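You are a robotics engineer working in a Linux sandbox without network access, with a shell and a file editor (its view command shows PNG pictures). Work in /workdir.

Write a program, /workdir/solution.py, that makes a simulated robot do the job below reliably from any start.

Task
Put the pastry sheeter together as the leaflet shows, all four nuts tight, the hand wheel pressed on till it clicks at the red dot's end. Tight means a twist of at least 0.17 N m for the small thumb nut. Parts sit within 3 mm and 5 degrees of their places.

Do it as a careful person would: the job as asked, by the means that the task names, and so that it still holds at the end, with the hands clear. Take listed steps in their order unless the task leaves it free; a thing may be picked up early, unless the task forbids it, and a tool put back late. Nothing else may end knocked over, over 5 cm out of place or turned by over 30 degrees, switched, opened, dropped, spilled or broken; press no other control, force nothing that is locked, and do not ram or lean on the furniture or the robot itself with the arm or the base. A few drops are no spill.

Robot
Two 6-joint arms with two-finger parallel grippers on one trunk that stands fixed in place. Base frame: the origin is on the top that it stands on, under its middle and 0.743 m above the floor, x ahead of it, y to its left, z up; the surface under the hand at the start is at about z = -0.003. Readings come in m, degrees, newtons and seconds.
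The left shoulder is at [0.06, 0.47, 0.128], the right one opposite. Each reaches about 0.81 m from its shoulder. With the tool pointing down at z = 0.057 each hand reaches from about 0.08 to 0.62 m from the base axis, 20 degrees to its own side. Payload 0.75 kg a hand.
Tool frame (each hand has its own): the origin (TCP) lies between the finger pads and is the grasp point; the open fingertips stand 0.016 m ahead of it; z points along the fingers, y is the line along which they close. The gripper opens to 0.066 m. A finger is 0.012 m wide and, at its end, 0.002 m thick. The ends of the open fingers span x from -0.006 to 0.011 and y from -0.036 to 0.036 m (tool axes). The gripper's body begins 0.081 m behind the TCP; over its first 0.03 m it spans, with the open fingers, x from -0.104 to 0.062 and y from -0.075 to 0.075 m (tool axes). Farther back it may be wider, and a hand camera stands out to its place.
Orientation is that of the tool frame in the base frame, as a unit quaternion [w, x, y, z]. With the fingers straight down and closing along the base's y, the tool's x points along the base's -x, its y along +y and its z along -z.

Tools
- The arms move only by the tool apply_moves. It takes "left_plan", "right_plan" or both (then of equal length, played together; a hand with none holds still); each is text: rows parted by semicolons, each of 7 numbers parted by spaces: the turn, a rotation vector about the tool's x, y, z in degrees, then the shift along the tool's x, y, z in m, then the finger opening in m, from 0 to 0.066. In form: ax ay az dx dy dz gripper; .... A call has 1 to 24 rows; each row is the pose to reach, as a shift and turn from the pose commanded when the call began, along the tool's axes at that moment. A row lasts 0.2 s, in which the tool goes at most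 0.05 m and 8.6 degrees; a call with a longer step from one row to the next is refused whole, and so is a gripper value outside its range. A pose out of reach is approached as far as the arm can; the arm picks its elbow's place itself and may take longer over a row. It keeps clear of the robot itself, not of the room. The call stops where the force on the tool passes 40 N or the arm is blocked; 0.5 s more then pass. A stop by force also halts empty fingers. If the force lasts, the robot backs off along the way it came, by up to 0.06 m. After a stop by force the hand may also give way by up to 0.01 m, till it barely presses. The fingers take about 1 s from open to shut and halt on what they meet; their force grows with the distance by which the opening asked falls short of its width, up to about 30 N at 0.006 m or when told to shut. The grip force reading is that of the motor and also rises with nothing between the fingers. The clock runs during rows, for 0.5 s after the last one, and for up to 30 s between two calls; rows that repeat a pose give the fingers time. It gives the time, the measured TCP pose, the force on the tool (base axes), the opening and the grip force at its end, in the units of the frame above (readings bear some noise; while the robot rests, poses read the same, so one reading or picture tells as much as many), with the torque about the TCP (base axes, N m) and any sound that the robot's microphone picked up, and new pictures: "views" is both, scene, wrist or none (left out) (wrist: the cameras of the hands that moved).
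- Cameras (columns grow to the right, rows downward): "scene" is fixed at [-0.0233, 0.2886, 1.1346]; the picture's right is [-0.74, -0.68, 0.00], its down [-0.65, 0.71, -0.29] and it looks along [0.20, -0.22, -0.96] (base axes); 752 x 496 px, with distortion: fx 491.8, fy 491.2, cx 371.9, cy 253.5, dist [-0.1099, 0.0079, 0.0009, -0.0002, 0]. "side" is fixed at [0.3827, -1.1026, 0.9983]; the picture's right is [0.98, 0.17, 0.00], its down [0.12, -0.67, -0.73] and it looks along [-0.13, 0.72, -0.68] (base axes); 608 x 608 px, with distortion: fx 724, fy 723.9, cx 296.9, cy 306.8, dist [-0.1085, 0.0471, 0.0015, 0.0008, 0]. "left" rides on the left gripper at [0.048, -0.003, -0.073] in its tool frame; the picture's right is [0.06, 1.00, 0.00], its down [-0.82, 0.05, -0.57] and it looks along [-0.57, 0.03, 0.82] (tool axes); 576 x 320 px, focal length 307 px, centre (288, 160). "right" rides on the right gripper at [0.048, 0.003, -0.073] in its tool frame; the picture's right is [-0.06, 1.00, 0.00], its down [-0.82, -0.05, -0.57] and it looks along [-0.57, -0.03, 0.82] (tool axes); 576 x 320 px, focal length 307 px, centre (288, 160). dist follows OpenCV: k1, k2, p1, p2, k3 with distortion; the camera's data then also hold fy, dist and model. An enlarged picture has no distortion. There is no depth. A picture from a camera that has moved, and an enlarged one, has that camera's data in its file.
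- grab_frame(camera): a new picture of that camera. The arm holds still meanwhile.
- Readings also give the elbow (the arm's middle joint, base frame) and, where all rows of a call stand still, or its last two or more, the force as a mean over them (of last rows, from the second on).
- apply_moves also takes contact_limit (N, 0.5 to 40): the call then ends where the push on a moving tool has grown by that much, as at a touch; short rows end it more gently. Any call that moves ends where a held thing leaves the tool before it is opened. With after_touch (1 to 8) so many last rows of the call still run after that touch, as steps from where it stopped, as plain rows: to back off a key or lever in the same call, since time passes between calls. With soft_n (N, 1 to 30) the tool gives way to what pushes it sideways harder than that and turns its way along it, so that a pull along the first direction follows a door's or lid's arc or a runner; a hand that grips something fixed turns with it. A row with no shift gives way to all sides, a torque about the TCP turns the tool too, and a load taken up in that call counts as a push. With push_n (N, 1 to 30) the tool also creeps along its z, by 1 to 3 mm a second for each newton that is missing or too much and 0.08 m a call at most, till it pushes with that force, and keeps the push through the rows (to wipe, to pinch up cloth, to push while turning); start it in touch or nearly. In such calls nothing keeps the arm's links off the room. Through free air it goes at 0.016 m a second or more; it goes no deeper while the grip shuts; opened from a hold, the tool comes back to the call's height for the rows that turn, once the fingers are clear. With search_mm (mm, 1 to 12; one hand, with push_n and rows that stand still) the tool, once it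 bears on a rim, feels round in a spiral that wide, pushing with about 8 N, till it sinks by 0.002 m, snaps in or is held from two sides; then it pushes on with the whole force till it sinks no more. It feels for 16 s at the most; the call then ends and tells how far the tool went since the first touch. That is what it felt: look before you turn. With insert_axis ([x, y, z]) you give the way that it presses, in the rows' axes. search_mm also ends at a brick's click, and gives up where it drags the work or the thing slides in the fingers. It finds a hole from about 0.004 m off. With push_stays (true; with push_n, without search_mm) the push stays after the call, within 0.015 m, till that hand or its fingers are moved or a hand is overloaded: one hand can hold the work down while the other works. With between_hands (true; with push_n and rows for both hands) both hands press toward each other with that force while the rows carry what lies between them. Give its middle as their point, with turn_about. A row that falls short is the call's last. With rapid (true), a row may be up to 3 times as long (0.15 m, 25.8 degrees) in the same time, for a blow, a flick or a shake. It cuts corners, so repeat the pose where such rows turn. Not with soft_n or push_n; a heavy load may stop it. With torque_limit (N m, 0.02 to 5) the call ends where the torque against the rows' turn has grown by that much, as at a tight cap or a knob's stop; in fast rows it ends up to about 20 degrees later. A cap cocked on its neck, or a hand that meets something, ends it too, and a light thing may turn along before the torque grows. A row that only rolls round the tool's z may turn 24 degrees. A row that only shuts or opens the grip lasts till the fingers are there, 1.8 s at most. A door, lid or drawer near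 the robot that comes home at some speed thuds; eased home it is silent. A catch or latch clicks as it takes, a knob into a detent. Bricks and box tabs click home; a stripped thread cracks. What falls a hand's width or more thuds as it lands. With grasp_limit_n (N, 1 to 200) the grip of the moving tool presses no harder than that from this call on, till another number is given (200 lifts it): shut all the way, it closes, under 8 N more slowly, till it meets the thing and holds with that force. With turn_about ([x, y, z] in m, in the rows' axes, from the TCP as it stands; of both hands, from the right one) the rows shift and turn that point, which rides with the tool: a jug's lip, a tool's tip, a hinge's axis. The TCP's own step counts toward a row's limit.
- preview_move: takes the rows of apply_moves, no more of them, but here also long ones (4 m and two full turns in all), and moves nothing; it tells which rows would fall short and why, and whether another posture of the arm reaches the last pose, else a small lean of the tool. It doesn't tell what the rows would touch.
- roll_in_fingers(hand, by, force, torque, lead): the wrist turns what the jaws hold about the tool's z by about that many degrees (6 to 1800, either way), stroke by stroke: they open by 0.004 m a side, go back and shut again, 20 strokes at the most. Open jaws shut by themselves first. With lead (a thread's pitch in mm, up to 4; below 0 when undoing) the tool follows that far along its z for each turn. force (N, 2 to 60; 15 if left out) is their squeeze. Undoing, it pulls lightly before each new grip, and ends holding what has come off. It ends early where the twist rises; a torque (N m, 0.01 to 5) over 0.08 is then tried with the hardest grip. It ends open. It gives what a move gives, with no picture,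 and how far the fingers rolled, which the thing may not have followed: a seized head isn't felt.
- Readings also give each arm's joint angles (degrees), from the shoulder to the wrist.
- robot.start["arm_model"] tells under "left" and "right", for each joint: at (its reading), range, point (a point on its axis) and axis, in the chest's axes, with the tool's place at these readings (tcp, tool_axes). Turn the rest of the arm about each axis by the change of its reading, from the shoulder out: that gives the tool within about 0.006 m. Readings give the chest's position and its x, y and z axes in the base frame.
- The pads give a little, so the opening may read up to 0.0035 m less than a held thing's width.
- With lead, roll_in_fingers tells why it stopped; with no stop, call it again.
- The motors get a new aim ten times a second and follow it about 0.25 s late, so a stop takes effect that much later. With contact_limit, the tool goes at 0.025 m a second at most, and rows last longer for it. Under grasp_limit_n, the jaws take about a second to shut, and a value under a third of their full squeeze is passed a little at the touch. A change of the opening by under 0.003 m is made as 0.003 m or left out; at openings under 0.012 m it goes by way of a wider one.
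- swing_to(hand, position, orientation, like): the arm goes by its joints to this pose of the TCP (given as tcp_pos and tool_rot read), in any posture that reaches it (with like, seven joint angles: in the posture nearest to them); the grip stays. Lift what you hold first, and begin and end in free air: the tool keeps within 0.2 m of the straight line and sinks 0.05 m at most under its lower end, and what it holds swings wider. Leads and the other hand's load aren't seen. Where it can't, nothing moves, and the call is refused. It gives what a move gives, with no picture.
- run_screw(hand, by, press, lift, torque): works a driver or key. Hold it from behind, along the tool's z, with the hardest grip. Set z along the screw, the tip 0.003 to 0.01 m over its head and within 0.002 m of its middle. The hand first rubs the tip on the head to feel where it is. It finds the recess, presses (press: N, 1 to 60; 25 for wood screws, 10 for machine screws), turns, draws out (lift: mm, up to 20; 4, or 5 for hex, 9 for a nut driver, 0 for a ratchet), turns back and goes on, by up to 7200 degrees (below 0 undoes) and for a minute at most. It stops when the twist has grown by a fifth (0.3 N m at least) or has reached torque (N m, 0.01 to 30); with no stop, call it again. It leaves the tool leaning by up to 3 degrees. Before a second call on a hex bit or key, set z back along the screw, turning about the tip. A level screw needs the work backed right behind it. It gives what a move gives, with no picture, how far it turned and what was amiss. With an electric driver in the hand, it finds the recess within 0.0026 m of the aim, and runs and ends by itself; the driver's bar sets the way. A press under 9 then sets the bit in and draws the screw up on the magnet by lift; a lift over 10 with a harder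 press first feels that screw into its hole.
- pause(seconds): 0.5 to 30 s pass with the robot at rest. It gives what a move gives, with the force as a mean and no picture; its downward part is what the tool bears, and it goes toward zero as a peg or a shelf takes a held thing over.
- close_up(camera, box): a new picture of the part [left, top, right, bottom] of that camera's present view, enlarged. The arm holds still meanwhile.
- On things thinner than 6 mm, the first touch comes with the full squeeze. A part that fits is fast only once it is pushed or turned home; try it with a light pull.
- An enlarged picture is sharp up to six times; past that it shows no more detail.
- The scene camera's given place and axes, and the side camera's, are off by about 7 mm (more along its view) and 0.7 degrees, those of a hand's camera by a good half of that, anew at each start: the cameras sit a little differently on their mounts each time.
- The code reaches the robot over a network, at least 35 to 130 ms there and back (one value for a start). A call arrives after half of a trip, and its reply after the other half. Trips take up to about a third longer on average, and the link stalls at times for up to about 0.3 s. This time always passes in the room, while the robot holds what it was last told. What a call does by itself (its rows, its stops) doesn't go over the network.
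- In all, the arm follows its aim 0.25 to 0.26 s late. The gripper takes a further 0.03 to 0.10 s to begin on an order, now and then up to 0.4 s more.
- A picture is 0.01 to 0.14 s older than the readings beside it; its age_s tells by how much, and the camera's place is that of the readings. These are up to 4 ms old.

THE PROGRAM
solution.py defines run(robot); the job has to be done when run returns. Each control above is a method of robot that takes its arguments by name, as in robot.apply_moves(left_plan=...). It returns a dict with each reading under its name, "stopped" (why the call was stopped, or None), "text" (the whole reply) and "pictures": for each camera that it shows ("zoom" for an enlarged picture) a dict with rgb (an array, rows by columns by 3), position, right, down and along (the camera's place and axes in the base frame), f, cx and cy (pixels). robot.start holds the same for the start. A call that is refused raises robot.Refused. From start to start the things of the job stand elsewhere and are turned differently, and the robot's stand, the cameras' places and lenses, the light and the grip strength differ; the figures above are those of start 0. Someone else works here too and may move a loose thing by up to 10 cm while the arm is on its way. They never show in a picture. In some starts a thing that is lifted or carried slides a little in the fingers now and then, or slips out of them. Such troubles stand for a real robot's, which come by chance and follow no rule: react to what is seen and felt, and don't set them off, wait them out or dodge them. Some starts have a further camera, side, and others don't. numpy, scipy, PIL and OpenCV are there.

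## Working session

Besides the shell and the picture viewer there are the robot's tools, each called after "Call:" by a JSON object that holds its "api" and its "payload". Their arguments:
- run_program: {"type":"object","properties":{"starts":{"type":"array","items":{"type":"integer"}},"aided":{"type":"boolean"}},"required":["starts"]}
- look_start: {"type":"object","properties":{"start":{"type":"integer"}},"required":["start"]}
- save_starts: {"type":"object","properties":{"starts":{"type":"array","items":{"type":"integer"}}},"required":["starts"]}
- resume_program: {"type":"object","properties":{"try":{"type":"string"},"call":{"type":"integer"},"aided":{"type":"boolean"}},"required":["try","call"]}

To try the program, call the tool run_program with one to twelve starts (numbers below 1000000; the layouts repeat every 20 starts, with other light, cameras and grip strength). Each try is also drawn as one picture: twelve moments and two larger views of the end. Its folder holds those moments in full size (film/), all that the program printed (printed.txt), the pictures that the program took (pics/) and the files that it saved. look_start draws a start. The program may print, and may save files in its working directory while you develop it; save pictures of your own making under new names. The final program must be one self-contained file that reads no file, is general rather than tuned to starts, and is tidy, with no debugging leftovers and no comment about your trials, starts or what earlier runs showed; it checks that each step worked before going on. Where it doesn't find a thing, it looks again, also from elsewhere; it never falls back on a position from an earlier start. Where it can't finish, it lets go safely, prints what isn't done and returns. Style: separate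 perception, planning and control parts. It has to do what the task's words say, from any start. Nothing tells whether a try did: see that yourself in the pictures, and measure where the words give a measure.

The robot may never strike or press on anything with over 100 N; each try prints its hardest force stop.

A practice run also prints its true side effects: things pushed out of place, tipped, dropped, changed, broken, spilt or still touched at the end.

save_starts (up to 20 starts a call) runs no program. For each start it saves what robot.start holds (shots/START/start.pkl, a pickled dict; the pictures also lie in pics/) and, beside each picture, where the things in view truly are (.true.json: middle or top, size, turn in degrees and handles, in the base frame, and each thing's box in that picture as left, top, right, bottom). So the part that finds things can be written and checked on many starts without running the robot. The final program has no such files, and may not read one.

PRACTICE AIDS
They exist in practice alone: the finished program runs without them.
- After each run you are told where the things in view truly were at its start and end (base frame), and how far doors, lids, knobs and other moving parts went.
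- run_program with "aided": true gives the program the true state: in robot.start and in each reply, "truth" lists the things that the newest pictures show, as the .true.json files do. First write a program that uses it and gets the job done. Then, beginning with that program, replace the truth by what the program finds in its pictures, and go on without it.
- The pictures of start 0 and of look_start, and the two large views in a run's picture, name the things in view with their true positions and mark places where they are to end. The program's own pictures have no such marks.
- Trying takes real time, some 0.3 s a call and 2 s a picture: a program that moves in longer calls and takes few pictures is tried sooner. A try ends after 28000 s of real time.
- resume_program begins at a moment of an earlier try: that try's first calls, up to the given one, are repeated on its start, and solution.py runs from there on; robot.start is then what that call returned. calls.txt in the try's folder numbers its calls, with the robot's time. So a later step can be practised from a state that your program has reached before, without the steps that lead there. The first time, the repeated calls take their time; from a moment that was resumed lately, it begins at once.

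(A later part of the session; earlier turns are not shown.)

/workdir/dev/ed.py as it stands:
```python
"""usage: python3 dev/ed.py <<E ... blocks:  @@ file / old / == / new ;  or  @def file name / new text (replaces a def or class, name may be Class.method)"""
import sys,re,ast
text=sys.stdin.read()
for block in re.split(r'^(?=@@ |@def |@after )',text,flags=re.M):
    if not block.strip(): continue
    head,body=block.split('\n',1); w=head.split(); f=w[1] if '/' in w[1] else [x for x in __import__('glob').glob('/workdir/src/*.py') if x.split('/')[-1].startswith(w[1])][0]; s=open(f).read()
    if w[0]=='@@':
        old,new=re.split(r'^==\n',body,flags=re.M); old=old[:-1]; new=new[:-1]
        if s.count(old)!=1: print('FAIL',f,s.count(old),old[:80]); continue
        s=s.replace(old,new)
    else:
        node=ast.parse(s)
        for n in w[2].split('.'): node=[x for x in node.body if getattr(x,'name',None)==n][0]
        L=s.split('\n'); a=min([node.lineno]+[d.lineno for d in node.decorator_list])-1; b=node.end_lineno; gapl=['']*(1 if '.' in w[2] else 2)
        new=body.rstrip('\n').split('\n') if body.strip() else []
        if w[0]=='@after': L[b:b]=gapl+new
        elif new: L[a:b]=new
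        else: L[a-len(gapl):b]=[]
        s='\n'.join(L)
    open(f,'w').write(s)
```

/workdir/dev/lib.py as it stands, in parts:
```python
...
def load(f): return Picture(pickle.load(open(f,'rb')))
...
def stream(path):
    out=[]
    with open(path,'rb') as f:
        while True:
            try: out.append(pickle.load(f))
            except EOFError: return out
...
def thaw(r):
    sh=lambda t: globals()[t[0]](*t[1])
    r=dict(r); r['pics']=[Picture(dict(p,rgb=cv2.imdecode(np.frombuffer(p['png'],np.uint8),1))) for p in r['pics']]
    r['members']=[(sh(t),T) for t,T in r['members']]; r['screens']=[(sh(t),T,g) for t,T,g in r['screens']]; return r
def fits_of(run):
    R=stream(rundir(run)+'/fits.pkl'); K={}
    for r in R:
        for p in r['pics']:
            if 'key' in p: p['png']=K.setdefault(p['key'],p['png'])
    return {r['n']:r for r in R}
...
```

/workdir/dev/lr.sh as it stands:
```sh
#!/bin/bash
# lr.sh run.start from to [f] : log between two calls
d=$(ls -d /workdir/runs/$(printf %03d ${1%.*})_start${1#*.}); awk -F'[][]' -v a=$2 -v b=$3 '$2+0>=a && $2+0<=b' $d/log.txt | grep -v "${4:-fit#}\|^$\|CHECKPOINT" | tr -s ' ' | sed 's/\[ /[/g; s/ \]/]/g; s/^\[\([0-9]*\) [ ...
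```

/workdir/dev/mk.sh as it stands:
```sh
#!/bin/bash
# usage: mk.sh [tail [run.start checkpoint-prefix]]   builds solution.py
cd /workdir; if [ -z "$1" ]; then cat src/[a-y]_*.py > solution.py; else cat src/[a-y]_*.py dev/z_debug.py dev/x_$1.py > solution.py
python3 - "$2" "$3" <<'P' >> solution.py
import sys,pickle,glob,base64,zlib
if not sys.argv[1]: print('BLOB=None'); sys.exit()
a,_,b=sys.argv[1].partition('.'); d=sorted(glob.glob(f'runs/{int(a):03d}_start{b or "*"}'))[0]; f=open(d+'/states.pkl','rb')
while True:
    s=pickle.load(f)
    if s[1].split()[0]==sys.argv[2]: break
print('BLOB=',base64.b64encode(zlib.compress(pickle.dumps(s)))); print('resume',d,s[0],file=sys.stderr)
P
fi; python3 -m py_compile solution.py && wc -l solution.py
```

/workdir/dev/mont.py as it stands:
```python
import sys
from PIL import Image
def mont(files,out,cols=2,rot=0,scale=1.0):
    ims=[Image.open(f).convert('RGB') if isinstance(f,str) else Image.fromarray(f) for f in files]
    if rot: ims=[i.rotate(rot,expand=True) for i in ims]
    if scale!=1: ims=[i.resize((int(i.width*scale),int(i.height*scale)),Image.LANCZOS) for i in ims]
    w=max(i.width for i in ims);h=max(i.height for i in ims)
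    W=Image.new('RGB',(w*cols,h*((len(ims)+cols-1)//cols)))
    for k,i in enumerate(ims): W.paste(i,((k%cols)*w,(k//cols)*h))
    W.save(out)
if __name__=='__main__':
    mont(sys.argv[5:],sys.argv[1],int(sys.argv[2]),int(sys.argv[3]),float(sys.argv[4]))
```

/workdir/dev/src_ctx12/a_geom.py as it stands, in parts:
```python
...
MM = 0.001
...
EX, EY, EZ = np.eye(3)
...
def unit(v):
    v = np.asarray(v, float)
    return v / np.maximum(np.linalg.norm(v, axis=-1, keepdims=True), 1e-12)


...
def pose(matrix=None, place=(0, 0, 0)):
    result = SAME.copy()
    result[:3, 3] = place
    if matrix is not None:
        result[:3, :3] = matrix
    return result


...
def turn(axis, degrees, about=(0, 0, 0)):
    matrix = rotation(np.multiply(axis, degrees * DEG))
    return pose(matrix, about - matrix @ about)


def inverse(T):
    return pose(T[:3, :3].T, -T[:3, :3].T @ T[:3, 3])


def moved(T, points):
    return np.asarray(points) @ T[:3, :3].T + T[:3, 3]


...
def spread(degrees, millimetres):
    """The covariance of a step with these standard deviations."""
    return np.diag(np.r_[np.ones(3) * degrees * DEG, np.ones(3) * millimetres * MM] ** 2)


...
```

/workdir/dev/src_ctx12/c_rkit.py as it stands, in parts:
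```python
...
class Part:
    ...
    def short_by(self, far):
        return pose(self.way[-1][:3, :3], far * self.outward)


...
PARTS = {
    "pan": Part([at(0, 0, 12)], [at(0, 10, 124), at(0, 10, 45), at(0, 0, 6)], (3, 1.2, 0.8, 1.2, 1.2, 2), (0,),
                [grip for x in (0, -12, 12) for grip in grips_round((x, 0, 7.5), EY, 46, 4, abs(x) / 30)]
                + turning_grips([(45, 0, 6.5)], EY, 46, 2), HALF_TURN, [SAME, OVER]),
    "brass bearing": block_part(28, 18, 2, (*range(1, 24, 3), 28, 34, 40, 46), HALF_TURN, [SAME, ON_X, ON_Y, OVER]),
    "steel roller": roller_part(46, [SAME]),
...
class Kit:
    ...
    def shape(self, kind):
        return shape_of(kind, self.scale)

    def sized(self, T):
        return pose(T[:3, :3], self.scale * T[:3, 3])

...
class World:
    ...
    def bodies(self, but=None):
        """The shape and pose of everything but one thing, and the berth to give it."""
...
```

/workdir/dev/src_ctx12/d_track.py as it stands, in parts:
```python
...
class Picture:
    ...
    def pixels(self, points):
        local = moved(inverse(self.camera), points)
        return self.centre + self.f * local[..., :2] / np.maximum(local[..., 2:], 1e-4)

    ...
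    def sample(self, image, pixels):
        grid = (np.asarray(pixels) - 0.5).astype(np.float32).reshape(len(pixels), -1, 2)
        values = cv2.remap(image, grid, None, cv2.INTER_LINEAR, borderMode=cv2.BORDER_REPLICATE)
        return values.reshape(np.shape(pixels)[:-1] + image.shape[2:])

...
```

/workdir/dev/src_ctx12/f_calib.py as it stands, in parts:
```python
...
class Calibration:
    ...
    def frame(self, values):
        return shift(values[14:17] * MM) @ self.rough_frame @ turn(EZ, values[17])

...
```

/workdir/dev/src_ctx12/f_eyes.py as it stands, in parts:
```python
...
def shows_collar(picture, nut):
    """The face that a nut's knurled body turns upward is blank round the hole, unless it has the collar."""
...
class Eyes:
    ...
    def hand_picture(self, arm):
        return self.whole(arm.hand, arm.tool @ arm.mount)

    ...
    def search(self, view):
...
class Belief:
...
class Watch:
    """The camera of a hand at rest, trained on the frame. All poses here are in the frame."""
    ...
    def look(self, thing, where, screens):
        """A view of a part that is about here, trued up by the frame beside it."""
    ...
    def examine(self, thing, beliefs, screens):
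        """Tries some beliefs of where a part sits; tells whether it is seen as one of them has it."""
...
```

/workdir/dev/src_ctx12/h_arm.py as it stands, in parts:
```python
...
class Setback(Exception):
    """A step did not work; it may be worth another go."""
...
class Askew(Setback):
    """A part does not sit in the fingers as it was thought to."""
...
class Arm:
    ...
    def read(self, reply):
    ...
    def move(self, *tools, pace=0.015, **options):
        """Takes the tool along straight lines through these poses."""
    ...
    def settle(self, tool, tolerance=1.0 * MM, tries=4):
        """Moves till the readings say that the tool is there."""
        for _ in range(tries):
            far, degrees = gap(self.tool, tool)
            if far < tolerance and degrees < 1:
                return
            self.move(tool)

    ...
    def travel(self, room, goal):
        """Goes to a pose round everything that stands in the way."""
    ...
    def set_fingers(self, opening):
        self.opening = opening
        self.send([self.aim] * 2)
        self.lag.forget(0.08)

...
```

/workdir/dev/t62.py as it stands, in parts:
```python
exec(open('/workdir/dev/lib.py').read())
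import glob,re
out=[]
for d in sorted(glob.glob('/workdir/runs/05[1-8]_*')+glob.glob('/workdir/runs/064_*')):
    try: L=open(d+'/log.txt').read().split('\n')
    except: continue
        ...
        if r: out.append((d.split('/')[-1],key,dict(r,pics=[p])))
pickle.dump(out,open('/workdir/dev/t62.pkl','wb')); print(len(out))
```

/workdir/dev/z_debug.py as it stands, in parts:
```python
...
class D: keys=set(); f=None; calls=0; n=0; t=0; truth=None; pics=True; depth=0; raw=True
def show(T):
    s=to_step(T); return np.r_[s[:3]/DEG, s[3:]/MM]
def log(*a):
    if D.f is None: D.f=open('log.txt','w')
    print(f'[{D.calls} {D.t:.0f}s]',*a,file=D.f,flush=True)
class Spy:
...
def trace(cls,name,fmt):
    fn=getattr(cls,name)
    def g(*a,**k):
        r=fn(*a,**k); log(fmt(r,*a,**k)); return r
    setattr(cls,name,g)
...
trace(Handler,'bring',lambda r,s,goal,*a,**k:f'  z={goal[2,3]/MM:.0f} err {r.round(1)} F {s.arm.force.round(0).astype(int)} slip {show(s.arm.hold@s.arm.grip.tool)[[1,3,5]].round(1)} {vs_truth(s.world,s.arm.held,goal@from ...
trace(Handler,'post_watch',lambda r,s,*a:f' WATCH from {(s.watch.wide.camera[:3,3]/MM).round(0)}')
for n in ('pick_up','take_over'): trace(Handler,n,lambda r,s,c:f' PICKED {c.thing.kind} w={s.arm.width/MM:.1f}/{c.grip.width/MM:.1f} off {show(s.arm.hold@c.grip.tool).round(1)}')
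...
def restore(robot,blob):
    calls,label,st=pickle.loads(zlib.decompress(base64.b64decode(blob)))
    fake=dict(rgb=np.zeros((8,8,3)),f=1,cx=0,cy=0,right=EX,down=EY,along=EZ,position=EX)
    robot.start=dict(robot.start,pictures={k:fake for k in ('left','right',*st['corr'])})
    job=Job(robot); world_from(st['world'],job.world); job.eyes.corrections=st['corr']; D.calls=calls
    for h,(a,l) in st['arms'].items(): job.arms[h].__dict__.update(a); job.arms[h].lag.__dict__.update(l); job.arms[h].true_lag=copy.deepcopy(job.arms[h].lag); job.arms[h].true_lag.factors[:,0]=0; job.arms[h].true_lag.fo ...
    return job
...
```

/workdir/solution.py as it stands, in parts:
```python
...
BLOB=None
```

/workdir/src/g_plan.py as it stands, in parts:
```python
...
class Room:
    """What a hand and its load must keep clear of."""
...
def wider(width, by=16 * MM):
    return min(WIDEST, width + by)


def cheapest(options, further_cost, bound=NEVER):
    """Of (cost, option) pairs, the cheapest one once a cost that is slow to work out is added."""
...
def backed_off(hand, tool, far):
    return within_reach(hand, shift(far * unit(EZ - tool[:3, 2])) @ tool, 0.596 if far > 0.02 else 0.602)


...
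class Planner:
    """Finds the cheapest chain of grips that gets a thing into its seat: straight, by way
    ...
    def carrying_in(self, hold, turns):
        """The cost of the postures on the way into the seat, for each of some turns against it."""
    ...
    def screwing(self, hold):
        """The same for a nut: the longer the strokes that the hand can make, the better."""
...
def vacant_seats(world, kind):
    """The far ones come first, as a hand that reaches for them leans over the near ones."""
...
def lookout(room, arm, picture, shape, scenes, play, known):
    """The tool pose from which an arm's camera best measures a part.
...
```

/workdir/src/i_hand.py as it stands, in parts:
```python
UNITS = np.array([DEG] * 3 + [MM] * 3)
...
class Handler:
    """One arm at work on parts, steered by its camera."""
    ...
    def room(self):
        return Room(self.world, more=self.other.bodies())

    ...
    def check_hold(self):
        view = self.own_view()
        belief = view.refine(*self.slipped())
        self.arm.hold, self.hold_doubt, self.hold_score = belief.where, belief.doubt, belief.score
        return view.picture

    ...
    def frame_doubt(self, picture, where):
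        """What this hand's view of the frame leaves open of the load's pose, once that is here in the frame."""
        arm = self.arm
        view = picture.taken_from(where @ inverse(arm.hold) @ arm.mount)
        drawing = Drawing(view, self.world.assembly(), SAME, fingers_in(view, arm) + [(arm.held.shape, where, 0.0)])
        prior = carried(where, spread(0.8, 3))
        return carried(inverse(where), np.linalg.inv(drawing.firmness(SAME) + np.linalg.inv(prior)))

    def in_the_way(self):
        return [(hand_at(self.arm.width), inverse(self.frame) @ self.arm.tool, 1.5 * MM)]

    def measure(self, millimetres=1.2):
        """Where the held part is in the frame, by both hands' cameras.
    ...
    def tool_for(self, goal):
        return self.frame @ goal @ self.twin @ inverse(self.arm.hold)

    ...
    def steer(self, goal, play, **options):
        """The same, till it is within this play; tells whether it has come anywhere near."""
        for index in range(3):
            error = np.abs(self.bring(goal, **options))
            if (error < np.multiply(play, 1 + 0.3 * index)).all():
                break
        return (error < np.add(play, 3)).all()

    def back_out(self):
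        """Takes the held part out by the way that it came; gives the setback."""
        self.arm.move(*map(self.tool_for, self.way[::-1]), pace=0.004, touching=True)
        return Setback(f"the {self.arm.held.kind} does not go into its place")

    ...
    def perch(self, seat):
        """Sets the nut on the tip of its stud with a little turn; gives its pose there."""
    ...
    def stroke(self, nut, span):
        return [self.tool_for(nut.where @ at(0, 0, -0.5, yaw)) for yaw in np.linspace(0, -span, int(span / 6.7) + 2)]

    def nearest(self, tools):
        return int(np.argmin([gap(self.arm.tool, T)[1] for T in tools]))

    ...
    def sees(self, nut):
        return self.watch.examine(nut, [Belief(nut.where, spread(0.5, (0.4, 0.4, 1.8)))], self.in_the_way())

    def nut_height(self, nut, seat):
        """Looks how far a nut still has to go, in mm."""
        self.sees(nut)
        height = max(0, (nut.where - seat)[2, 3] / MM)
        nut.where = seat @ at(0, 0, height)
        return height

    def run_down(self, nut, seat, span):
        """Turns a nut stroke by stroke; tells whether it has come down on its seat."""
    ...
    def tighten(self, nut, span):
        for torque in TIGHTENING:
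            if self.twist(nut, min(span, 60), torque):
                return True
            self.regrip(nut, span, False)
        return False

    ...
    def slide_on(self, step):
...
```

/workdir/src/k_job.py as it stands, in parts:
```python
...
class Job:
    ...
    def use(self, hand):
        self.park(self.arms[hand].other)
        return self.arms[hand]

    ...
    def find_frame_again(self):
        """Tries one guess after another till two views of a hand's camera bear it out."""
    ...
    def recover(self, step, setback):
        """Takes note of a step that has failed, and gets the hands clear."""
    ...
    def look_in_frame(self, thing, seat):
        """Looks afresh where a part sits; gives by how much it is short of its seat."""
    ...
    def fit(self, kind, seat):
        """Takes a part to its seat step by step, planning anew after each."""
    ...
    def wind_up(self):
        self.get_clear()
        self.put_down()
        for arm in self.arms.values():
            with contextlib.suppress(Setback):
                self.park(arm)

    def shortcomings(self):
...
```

View /workdir/dev/m.png

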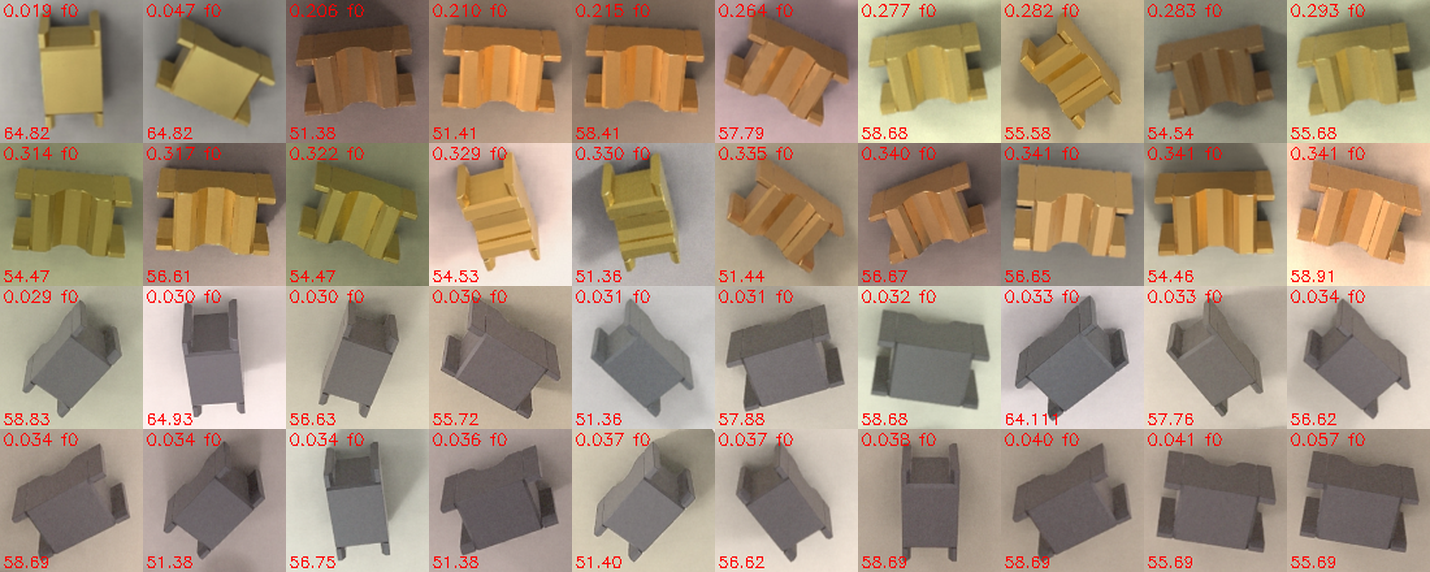

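```bash
cd /workdir && python3 dev/ed.py <<'E'
@after f_eyes shows_collar
def belies_notch(picture, kind, shape, where):
    """Whether the upper or lower face of a bearing, seen well, is blank where it should be creased, or the reverse."""
    facing = unit(picture.camera[:3, 3] - moved(where, shape.middle)) @ where[:3, 2]
    if "bearing" not in kind or abs(facing) < 0.4:
        return False
    steps = np.linspace(-0.5, 0.5, 35)
    points = moved(where, (steps[:, None, None] * EY + steps[:, None] * EX + (facing > 0) * EZ) * shape.high)
    shades = np.median(np.log(picture.sample(picture.tones, picture.pixels(points))[..., 0] + 10), 1)
    is_creased = np.ptp(shades - np.polyval(np.polyfit(steps, shades, 2), steps)) > 0.085
    return is_creased != ((facing > 0) == (kind == "brass bearing"))
@@ f_eyes
                   or thing.kind == "nut" and is_flat and shows_collar(picture, thing) == upright)
==
                   or thing.kind == "nut" and is_flat and shows_collar(picture, thing) == upright
                   or belies_notch(picture, thing.kind, thing.shape, thing.where))
E
cat > dev/t64.py <<'E'
exec(open('/workdir/dev/lib.py').read())
import re
R=[]
def stat(picture,shape,where):
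    facing = unit(picture.camera[:3, 3] - moved(where, shape.middle)) @ where[:3, 2]
    steps = np.linspace(-0.5, 0.5, 35)
    points = moved(where, (steps[:, None, None] * EY + steps[:, None] * EX + (facing > 0) * EZ) * shape.high)
    shades = np.median(np.log(picture.sample(picture.tones, picture.pixels(points))[..., 0] + 10), 1)
    return np.ptp(shades - np.polyval(np.polyfit(steps, shades, 2), steps)),facing
items=[(d,'table '+key[1],r) for d,key,r in pickle.load(open('/workdir/dev/t62.pkl','rb')) if r['score']>.3]
for d in sorted(glob.glob('/workdir/runs/05[1-8]_*')+glob.glob('/workdir/runs/064_*')):
    try: L=open(d+'/log.txt').read().split('\n')
    except: continue
    want={}
    for i,l in enumerate(L):
        if 'WATCH from' in l:
            for j in range(i-1,i-5,-1):
                k=re.search(r'fit#(\d+) (brass|black|blue) b',L[j])
                if k: want[int(k[1])]=k[2]; break
    for r in stream(d+'/fits.pkl'):
        if r['n'] in want and r['pics'][0]['png']: items.append((d.split('/')[-1],'held '+want[r['n']],dict(r,truth=None)))
for d,k,r in items:
    r=thaw(r); s,f=stat(r['pics'][0],r['members'][0][0],r['where']); R.append((k,s,f,d[1:].replace('_start','.')))
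for k in sorted({r[0] for r in R}):
    A=[r for r in R if r[0]==k]; S=sorted([r for r in A if abs(r[2])>.4],key=lambda r:r[1])
    print(k,len(S),'of',len(A),[(round(s[1],3),round(s[2],1),s[3]) for s in S[:4]+S[-3:]])
E
timeout 550 python3 dev/t64.py | sed 's/np.float64//g'
```

```text
held black 130 of 130 [((0.012), (0.8), '51.43'), ((0.013), (0.7), '54.46'), ((0.015), (0.8), '64.86'), ((0.016), (0.6), '64.86'), ((0.284), (0.9), '56.61'), ((0.29), (0.9), '56.67'), ((0.337), (0.9), '56.61')]
held blue 132 of 132 [((0.195), (0.9), '56.75'), ((0.226), (-0.6), '56.63'), ((0.236), (0.9), '51.41'), ((0.25), (0.9), '56.70'), ((1.215), (0.9), '58.68'), ((1.221), (0.9), '54.49'), ((1.237), (0.9), '64.109')]
held brass 133 of 133 [((0.018), (0.8), '64.82'), ((0.407), (0.7), '55.58'), ((0.427), (0.8), '55.57'), ((0.437), (0.9), '58.45'), ((1.396), (0.9), '57.79'), ((1.414), (0.9), '64.99'), ((1.583), (0.9), '55.59')]
table black 154 of 154 [((0.006), (0.9), '56.65'), ((0.007), (0.9), '51.45'), ((0.007), (0.8), '54.53'), ((0.007), (0.9), '54.53'), ((0.037), (0.9), '57.88'), ((0.038), (0.9), '56.75'), ((0.039), (0.9), '55.69')]
table brass 163 of 163 [((0.012), (0.9), '64.82'), ((0.024), (-0.9), '64.82'), ((0.173), (0.9), '51.38'), ((0.208), (0.9), '58.41'), ((0.821), (0.8), '54.60'), ((0.9), (0.8), '51.38'), ((0.99), (0.9), '51.40')]
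```

```bash
cd /workdir && python3 dev/ed.py <<'E'
@def f_eyes belies_notch
def belies_notch(picture, thing, where, shadows=0.0):
    """Whether a bearing shows a blank face where its notch should be, or the reverse."""
    facing = unit(picture.camera[:3, 3] - moved(where, thing.shape.middle)) @ where[:3, 2]
    if "bearing" not in thing.kind or abs(facing) < 0.4:
        return False
    steps = np.linspace(-0.5, 0.5, 35)
    points = moved(where, (steps[:, None, None] * EY + steps[:, None] * EX + (facing > 0) * EZ) * thing.shape.high)
    shades = np.median(np.log(picture.sample(picture.tones, picture.pixels(points))[..., 0] + 10), 1)
    creases = np.ptp(shades - np.polyval(np.polyfit(steps, shades, 2), steps)) - 0.085
    return creases < 0 if (facing > 0) == (thing.kind == "brass bearing") else creases > shadows
@@ f_eyes
belies_notch(picture, thing.kind, thing.shape, thing.where))
==
belies_notch(picture, thing, thing.where))
@after g_plan parking_step
def screwing_step(world, nut, seat):
    """The best way to go on turning a nut that is on its stud."""
    planner = Planner(world, nut, seat, None)
    _, hold = cheapest([(planner.carrying_in(hold, planner.ways_round).min(), hold) for hold in planner.holds],
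                       lambda hold: planner.screwing(hold)[0])
    return hold and planner.screwing(hold)[1]
@def i_hand Handler.post_watch
    def post_watch(self, thing, way, picture, known):
        """Brings the other hand to where it sees a part well at these poses in the frame."""
        arm, world = self.arm, self.world
        scenes = [(self.frame @ T @ self.twin, arm.bodies(self.tool_for(T), 0.03)) for T in way]
        tool = lookout(Room(world, but=thing, margin=0.01), self.other, picture, thing.shape, scenes,
                       UNITS * PARTS[thing.kind].play, known)
        if tool is None:
            raise Setback("the other hand finds no place to watch from")
        self.other.travel(Room(world, more=arm.bodies()), tool)
        self.watch = Watch(self.eyes, self.other)
@def i_hand Handler.line_up
    def line_up(self, step, further=()):
        """Brings the held part to just clear of its seat; gives that pose."""
        thing, part, may_doubt = step.thing, PARTS[step.thing.kind], len(self.world.mishaps) < 3
        self.frame, self.twin = self.world.frame.where, step.twin
        self.way = [step.where @ self.world.kit.sized(T) for T in part.way]
        self.arm.travel(self.room(), self.tool_for(self.way[0]))
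        picture, poses = self.check_hold(), self.way + [step.where @ T for T in (part.short_by(step.drop), *further)]
        if may_doubt and belies_notch(picture, thing, self.arm.hold, shadows=0.35):
            raise Askew(f"the {thing.kind} is the wrong way up")
        known = self.hold_doubt + spread(0.2, 0.4) + self.frame_doubt(picture, poses[-1] @ self.twin)
        self.post_watch(thing, poses, picture, known)
        self.measure(2.5)
        for goal in self.way[:-1]:
            self.steer(goal, np.multiply(part.play, 1.5) + 1)
        if not (self.steer(self.way[-1], part.play) or self.steer(self.way[-1], part.play)):
            raise self.back_out()
        if may_doubt and self.hold_score < 0.4:
            raise Askew(f"the {thing.kind} sits askew in the fingers")
        return self.way[-1]
@def i_hand Handler.regrip
    def sight_frame(self, millimetres):
        self.frame = self.eyes.sight_frame(self.arm, [self.eyes.hand_picture(self.arm)], self.frame, millimetres).where

    def feel_nut(self):
        if self.arm.width < self.arm.grip.width - 4 * MM:
            raise Setback("the fingers have no hold of the nut")

    def regrip(self, nut, span, look):
        """Turns the open fingers back round a nut, and shuts them on it."""
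        arm, tools = self.arm, self.stroke(nut, span)
        arm.move(*tools[self.nearest(tools)::-1])
        if look:
            self.sight_frame(1.2)
        arm.settle(self.stroke(nut, span)[0], 1.8 * MM, 2)
        arm.set_fingers(0.0)
        self.feel_nut()
@@ i_hand
touching=True, torque_limit=torque)
==
touching=True, torque_limit=torque)
        self.feel_nut()
@def i_hand Handler.sees
@@ i_hand
        self.sees(nut)
==
        self.watch.examine(nut, [Belief(nut.where, spread(0.5, (0.4, 0.4, 1.8)))], self.in_the_way())
@def i_hand Handler.screw_on
    def start_nut(self, step):
        self.line_up(step, [turn(EZ, -step.span / 2), turn(EZ, -step.span)])
        step.thing.where, self.arm.held = self.perch(step.where), None
        self.world.seated.append(step.thing)

    def return_to_nut(self, step):
        """Takes hold of a nut that is on its stud already."""
        arm, nut, above = self.arm, step.thing, step.where @ PARTS["nut"].way[0]
        arm.grip, arm.hold = step.grip, inverse(step.grip.tool)
        self.frame, self.twin = self.world.frame.where, step.twin
        arm.set_fingers(wider(arm.grip.width, 10 * MM))
        arm.travel(self.room(), self.tool_for(above))
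        poses = [above] + [step.where @ turn(EZ, -share * step.span) for share in (0, 0.5, 1)]
        self.post_watch(nut, poses, self.eyes.hand_picture(arm), spread(2, 2))
        self.nut_height(nut, step.where)
        self.sight_frame(2.5)
        arm.settle(self.tool_for(above))
        self.regrip(nut, step.span, True)

    def screw_down(self, step):
        arm, nut = self.arm, step.thing
        if self.run_down(nut, step.where, step.span):
            nut.where = step.where
            nut.fast = self.tighten(nut, step.span)
        arm.set_fingers(wider(arm.grip.width, 9 * MM))
        arm.move(backed_off(self.hand, arm.tool, 0.04))
        if not nut.fast:
            raise Setback("the nut does not get tight")
@@ i_hand
        arm.move(tool, backed_off(self.hand, tool, 0.05), pace=0.006)
        return True
==
        arm.move(tool, backed_off(self.hand, tool, 0.05), pace=0.006)
@@ i_hand
            self.frame = self.eyes.sight_frame(arm, [self.eyes.hand_picture(arm)], self.frame, millimetres).where
            arm.settle
==
            self.sight_frame(millimetres)
            arm.settle
@def i_hand Handler.seat
@@ i_hand
    def drop_in(self, step):
==
    def drop_in(self, step):
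        """Lowers the held part into its seat and lets go; tells whether it is plainly home."""
@@ k_job
        elif not handler.seat(step) and step.thing.kind != "nut":
==
        elif step.thing.kind == "nut":
            self.screw_on(step)
        elif step.thing.kind == "wheel":
            handler.slide_on(step)
        elif not handler.drop_in(step):
@after k_job Job.press_home
    def screw_on(self, step):
        """Puts the held nut on its stud and turns it tight. If the turning fails, it goes on after a fresh look."""
        nut, seat = step.thing, step.where
        self.handlers[step.hand].start_nut(step)
        for attempt in range(4):
            if attempt:
                self.find_frame_again()
                self.look_in_frame(nut, seat)
                step = screwing_step(self.world, nut, seat) or step
            try:
                if attempt:
                    self.use(step.hand)
                    self.handlers[step.hand].return_to_nut(step)
                self.handlers[step.hand].screw_down(step)
            except Setback as setback:
                self.recover(step, setback)
            if nut.fast:
                return
@@ dev/z_debug.py
trace(Handler,'seat',lambda r,s,c:f' SEATED {c.thing.kind} {show(inverse(c.where@c.twin)@c.thing.where).round(1)} s={D.score:.2f} ok={int(r)}
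==
for n in ('drop_in','slide_on','screw_down'): trace(Handler,n,lambda r,s,c:f' SEATED {c.thing.kind} {show(inverse(c.where@c.twin)@c.thing.where).round(1)} s={D.score:.2f} ok={int(r is None or r)}
E
tail -c 300 src/i_hand.py | cat -A | tail -5
cat > dev/x_renut.py <<'E'
def run(robot):
    robot=Spy(robot)
    try:
        job=restore(robot,BLOB); w=job.world
        nuts=[t for t in w.seated if t.kind=='nut']
        Handler.start_nut=lambda s,step:None
        sd=Handler.screw_down
        for nut in (nuts[0],nuts[3]):
            nut.fast=False; first=[1]
            def fail(s,step):
                if first: first.pop(); raise Setback('test')
                return sd(s,step)
            Handler.screw_down=fail
            t=time.process_time(); step=screwing_step(w,nut,nut.where); log('STEP',step.hand,step.span,time.process_time()-t)
            job.screw_on(step); log('FAST',nut.fast)
        job.fit('wheel',vacant_seats(w,'wheel')[0]); job.wind_up(); log('END',job.shortcomings())
    except Exception: log('CRASH',traceback.format_exc())
E
dev/mk.sh renut 58.91 18
python3 - <<'E'
import glob,re
# how often did a regrip need a second go (a frame fit not following 'nut at')
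n=m=0
for d in glob.glob('/workdir/runs/05[1-8]_*')+glob.glob('/workdir/runs/064_*'):
    try: L=[l for l in open(d+'/log.txt') if '>' not in l]
    except: continue
    for a,b in zip(L,L[1:]):
        if 'twist' in a:
            n+=1
            if 'frame s=' in b: m+=1; print(d[-11:],a.strip())
print(n,m)
E
```

```text
        self.rebound, arm.clicks = shift(0.01 * EZ) @ arm.tool, 0$
        arm.move(shift(-6 * MM * EZ) @ arm.tool, pace=0.002, touching=True)$
        arm.press(-EZ, -newtons * EZ, give + 3 * MM)$
$
$
3446 solution.py
064_start93 [1189 1766s]    twist 60 0.34 False
5163 1resume runs/058_start91 1314
```

Call:
{"api": "resume_program", "payload": {"try": "058_start91", "call": 1314, "aided": false}}

```text
start 91: the program ran to its end; ended at 2682 s after 400 calls; force stops 1, the hardest at 40 N; side effects: none; picture: runs/065_start91/film.png
truly, at the start (base frame, m): sheeter frame middle [0.336, -0.028, 0.052], turned 171.0 degrees; flour pan middle [0.35, 0.391, -0.004], turned -19.0 degrees; brass bearing middle [0.235, -0.141, -0.001], turned 164.0 degrees; brass bearing middle [0.403, -0.179, -0.001], turned 147.0 degrees; blue gap block middle [0.12, -0.197, 0.009], turned 7.0 degrees; blue gap block middle [0.44, -0.341, 0.009], turned 55.0 degrees; black bearing middle [0.321, -0.33, 0.002], turned -158.0 degrees; black bearing middle [0.187, -0.154, 0.002], turned -170.0 degrees; steel drive roller middle [0.145, 0.286, 0.013], turned 177.0 degrees; white upper roller middle [0.21, 0.292, 0.013], turned 177.0 degrees; clamp bar middle [0.065, -0.083, -0.005], turned 25.0 degrees; feed board middle [0.359, 0.149, 0.014], turned -151.0 degrees; clamp bar middle [0.071, -0.256, -0.005], turned 104.0 degrees;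 feed board middle [0.482, 0.355, 0.014], turned 74.0 degrees; finger guard middle [0.166, 0.084, 0.013], turned -76.0 degrees; small thumb nut middle [0.318, -0.218, -0.002], turned 21.0 degrees
truly, at the end (base frame, m): sheeter frame middle [0.336, -0.029, 0.052], turned 171.0 degrees; flour pan middle [0.336, -0.028, 0.01], turned 171.0 degrees; brass bearing middle [0.416, -0.041, 0.027], turned 171.0 degrees; brass bearing middle [0.256, -0.016, 0.027], turned 171.0 degrees; blue gap block middle [0.416, -0.041, 0.054], turned 171.0 degrees; blue gap block middle [0.256, -0.016, 0.054], turned 171.0 degrees; black bearing middle [0.256, -0.016, 0.084], turned -9.0 degrees; black bearing middle [0.416, -0.042, 0.084], turned 171.0 degrees; steel drive roller middle [0.328, -0.028, 0.035], turned 81.0 degrees; white upper roller middle [0.336, -0.029, 0.072], turned -99.0 degrees; clamp bar middle [0.416, -0.041, 0.101], turned -9.0 degrees; feed board middle [0.328, -0.074, 0.027], turned -9.0 degrees; clamp bar middle [0.256, -0.016, 0.101], turned -9.0 degrees; feed board middle [0.343, 0.017, 0.027], turned 171.0 degrees; finger guard middle [0.341, 0.0, 0.079], turned 171.0 degrees; small thumb nut middle [0.26, 0.009, 0.114], turned 12.0 degrees
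```

```bash
cd /workdir; dev/lr.sh 65.91 0 9999 | cut -c1-140 | grep -v "^[0-9]* F " | head -70
```

```text
1314 STEP right 95 .8686590270000001
1314 SETBACK test
1328 RELOOK nut [.2 -.1 -0 -.1 -0 0]
1334 WATCH from [-85 -261 342]
1335 nut at .4 F [-5 -4 -1]
1341 > apply_moves stopped in row 3 (right hand): the torque grew by the amount asked; the commanded pose is now the measured one
1342 twist 95 .14 True
1343 nut at .4 F [-3 -4 -1]
1349 twist 60 .34 False
1352 > apply_moves stopped in row 4 (right hand): the torque grew by the amount asked; the commanded pose is now the measured one
1353 twist 60 .28 True
1355 SEATED nut [0 0 -15 0 0 0] s=.69 ok=1 
1355 FAST True
1355 STEP right 145 .6740364680000006
1355 SETBACK test
1368 RELOOK nut [.1 -0 -0 -.2 -.1 .1]
1374 WATCH from [-22 -239 277]
1375 nut at .3 F [-0 0 2]
1382 > apply_moves stopped in row 3 (right hand): the torque grew by the amount asked; the commanded pose is now the measured one
1383 twist 145 .14 True
1384 nut at .2 F [0 3 2]
1389 twist 60 .34 False
1393 > apply_moves stopped in row 3 (right hand): the torque grew by the amount asked; the commanded pose is now the measured one
1394 twist 60 .28 True
1396 SEATED nut [0 0 0 0 0 0] s=.61 ok=1 
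1396 FAST True
1396 PLAN pick up: wheel right lean 30 drop 0 span 0 at [.22 -.37 .02] 1.0s
1411 PICKED wheel w=9.9/11.4 off [-.4 .2 .1 -.7 -.3 -1]
1411 PLAN seat: wheel right lean 18 drop 3 span 0 at [.12 0 .04] .2s
1417 WATCH from [57 -207 168]
1422 z=70 err [.2 -.2 -.3 1 .7 -1.3] F [0 2 1] slip [.3 1.7 -5.5] 
1425 z=51 err [.4 .2 .2 .5 .6 -.3] F [0 0 1] slip [.2 1.7 -5.5] 
1428 z=43 err [-.7 -.1 .1 0 -.3 .5] F [0 0 1] slip [0 1.6 -5.1] 
1432 PRESSED right 1N clicks 0 F [-1 -1 -1]
1437 z=43 err [.2 .1 .3 1.2 .4 -.7] F [-1 -2 2] slip [0 1.6 -5] 
1447 > apply_moves stopped in row 2 (right hand): the arm was blocked; the commanded pose is now the measured one [46 7 0 108 34 60 -99] [77
1449 PRESSED right -1N clicks 0 F [1 -0 3]
1454 z=43 err [-.7 .2 -0 1.3 .1 -.3] F [-1 -1 0] slip [-.3 1.6 -4.7] 
1463 > apply_moves stopped in row 2 (right hand): the arm was blocked; the commanded pose is now the measured one [46 7 0 108 34 60 -99] [77
1465 PRESSED right 0N clicks 0 F [0 1 0]
1470 z=43 err [.5 .1 .1 1.2 1 -.7] F [-2 -5 2] slip [-.2 1.9 -5.3] 
1480 > apply_moves stopped in row 3 (right hand): the arm was blocked; the commanded pose is now the measured one [46 7 0 108 34 60 -99] [77
1482 PRESSED right 0N clicks 0 F [-0 0 3]
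1487 z=43 err [.1 .1 .2 1.2 .6 -.8] F [-1 -5 2] slip [.4 2.1 -5.7] 
1496 > apply_moves stopped in row 3 (right hand): the arm was blocked; the commanded pose is now the measured one [46 7 0 108 34 60 -99] [77
1498 PRESSED right 1N clicks 0 F [-1 -0 3]
1501 SETBACK the wheel does not go into its place
1509 PLAN seat: wheel right lean 32 drop 3 span 0 at [.12 0 .04] 1.9s
1516 WATCH from [69 -172 218]
1521 z=70 err [.1 .1 .3 -0 .1 0] F [0 -4 -1] slip [1 2.3 -5.7] 
1524 z=51 err [.2 .2 .1 -.5 -.1 -.9] F [1 1 2] slip [1 2.2 -5.6] 
1527 z=43 err [.3 .3 .2 .4 .3 -.3] F [-1 1 1] slip [.9 2.2 -5.6] 
1532 PRESSED right -1N clicks 0 F [1 -0 -0]
1537 z=43 err [.1 -.2 .1 1.4 -0 -.7] F [-1 -3 -1] slip [3.1 1.3 -5] 
1547 > apply_moves stopped in row 2 (right hand): the arm was blocked; the commanded pose is now the measured one [56 8 0 95 16 68 -78] [78 
1549 PRESSED right -0N clicks 0 F [0 1 -0]
1554 z=43 err [-.1 .1 .1 1.4 .4 -1.1] F [-1 -4 1] slip [3 2.1 -5.7] 
1563 > apply_moves stopped in row 2 (right hand): the arm was blocked; the commanded pose is now the measured one [56 8 0 95 16 68 -78] [78 
1565 PRESSED right 1N clicks 0 F [-1 -0 1]
1570 z=43 err [.2 .1 .1 1.5 .6 -.6] F [-2 -2 -1] slip [2.8 2.3 -5.8] 
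1580 > apply_moves stopped in row 2 (right hand): the arm was blocked; the commanded pose is now the measured one [56 8 0 95 16 68 -78] [78 
1582 PRESSED right 0N clicks 0 F [-0 0 1]
1587 z=43 err [.2 .1 -.4 1.5 .3 -1.2] F [-2 -4 2] slip [3.1 2.1 -5.7] 
1596 > apply_moves stopped in row 2 (right hand): the arm was blocked; the commanded pose is now the measured one [56 8 0 95 16 68 -78] [78 
1598 PRESSED right 1N clicks 0 F [-1 0 1]
1601 SETBACK the wheel does not go into its place
1609 PLAN take over: wheel left lean 46 drop 0 span 0 at [.16 0 .14] 2.1s
1636 PICKED wheel w=1.5/1.8 off [2 -1.5 -1.3 -2.3 .7 3]
1636 PLAN seat: wheel left lean 62 drop 3 span 0 at [.12 0 .04] .7s
1644 WATCH from [188 134 180]
```

```bash
cd /workdir && awk -F'[][ ]' '$2>=1636 || !/^\[/' runs/065_start91/log.txt | grep -v "fit#\|    F " | cut -c1-200
```

```text
[1636 2572s]  PICKED wheel w=10.5/10.8 off [ 2.  -1.5 -1.3 -2.3  0.7  3. ]
[1636 2572s] PLAN seat: wheel left lean 62 drop 3 span 0 at [0.12 0.   0.04] 0.7s
[1644 2592s]  WATCH from [188. 134. 180.]
[1649 2594s]   z=70 err [ 0.1  0.3  0.3 -1.  -0.5 -0.3] F [ 0 -1  1] slip [-12.    3.2   3.6] 
[1652 2597s]   z=51 err [ 1.3 -0.4  0.6 -2.4 -1.1 12.8] F [-9 18 30] slip [-12.    3.2   3.5] 
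[1653 2599s]    > apply_moves stopped in row 4 (left hand): the force on the tool passed its limit at 40 N (the readings are from after the stop); the commanded pose is now the measured one
[1653 2599s] SETBACK the hand has met something
[1662 2617s] PLAN seat: wheel left lean 57 drop 3 span 0 at [0.12 0.   0.04] 0.7s
[1668 2634s]  WATCH from [288.  83. 142.]
[1673 2636s]   z=70 err [-0.1  0.1 -0.4  0.2  0.1 -0.8] F [ 0 -1  1] slip [-17.3   4.3   4.4] 
[1676 2638s]   z=51 err [-0.1  0.3 -0.4 -0.1 -0.1 -0.7] F [0 0 2] slip [-17.3   4.2   4.3] 
[1679 2640s]   z=43 err [-0.  -0.  -0.3 -0.  -0.2 -0.7] F [-1  2  1] slip [-17.2   4.2   4.1] 
[1682 2642s]   z=43 err [ 0.1  0.   0.1 -0.7 -0.3 -1. ] F [ 2 -2 -2] slip [-17.2   4.2   4. ] 
[1685 2644s]   z=43 err [ 0.  -0.  -0.1  0.5 -0.3 -1. ] F [ 0  0 -2] slip [-17.2   4.2   4. ] 
[1689 2649s]  PRESSED left -1N clicks 0 F [ 0. -1. -1.]
[1694 2652s]   z=43 err [ 0.   0.1 -0.1  1.2  0.1 -0.4] F [-3  3  2] slip [-17.2   4.6   3.5] 
[1704 2662s]    > apply_moves heard: snap
[1706 2664s]  PRESSED left 2N clicks 1 F [-2.  3. -0.]
[1710 2668s]  SEATED wheel [0. 0. 0. 0. 0. 0.] s=0.68 ok=1 
[1714 2682s] END []
```

```bash
cd /workdir && cat dev/mk.sh && python3 dev/unused.py; dev/mk.sh; wc -l solution.py; grep -n "open(\|imwrite\|pickle\|truth\|debug" solution.py | head -20; grep -n "print(" solution.py
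```

```text
#!/bin/bash
# usage: mk.sh [tail [run.start checkpoint-prefix]]   builds solution.py
cd /workdir; if [ -z "$1" ]; then cat src/[a-y]_*.py > solution.py; else cat src/[a-y]_*.py dev/z_debug.py dev/x_$1.py > solution.py
python3 - "$2" "$3" <<'P' >> solution.py
import sys,pickle,glob,base64,zlib
if not sys.argv[1]: print('BLOB=None'); sys.exit()
a,_,b=sys.argv[1].partition('.'); d=sorted(glob.glob(f'runs/{int(a):03d}_start{b or "*"}'))[0]; f=open(d+'/states.pkl','rb')
while True:
    s=pickle.load(f)
    if s[1].split()[0]==sys.argv[2]: break
print('BLOB=',base64.b64encode(zlib.compress(pickle.dumps(s)))); print('resume',d,s[0],file=sys.stderr)
P
fi; python3 -m py_compile solution.py && wc -l solution.py
def run
128 13
3303 solution.py
3303 solution.py
3298:        print(f"Stopped early: {trouble}.")
3301:    print(f"Not done: {'; '.join(undone)}." if undone else "The sheeter is put together.")
```

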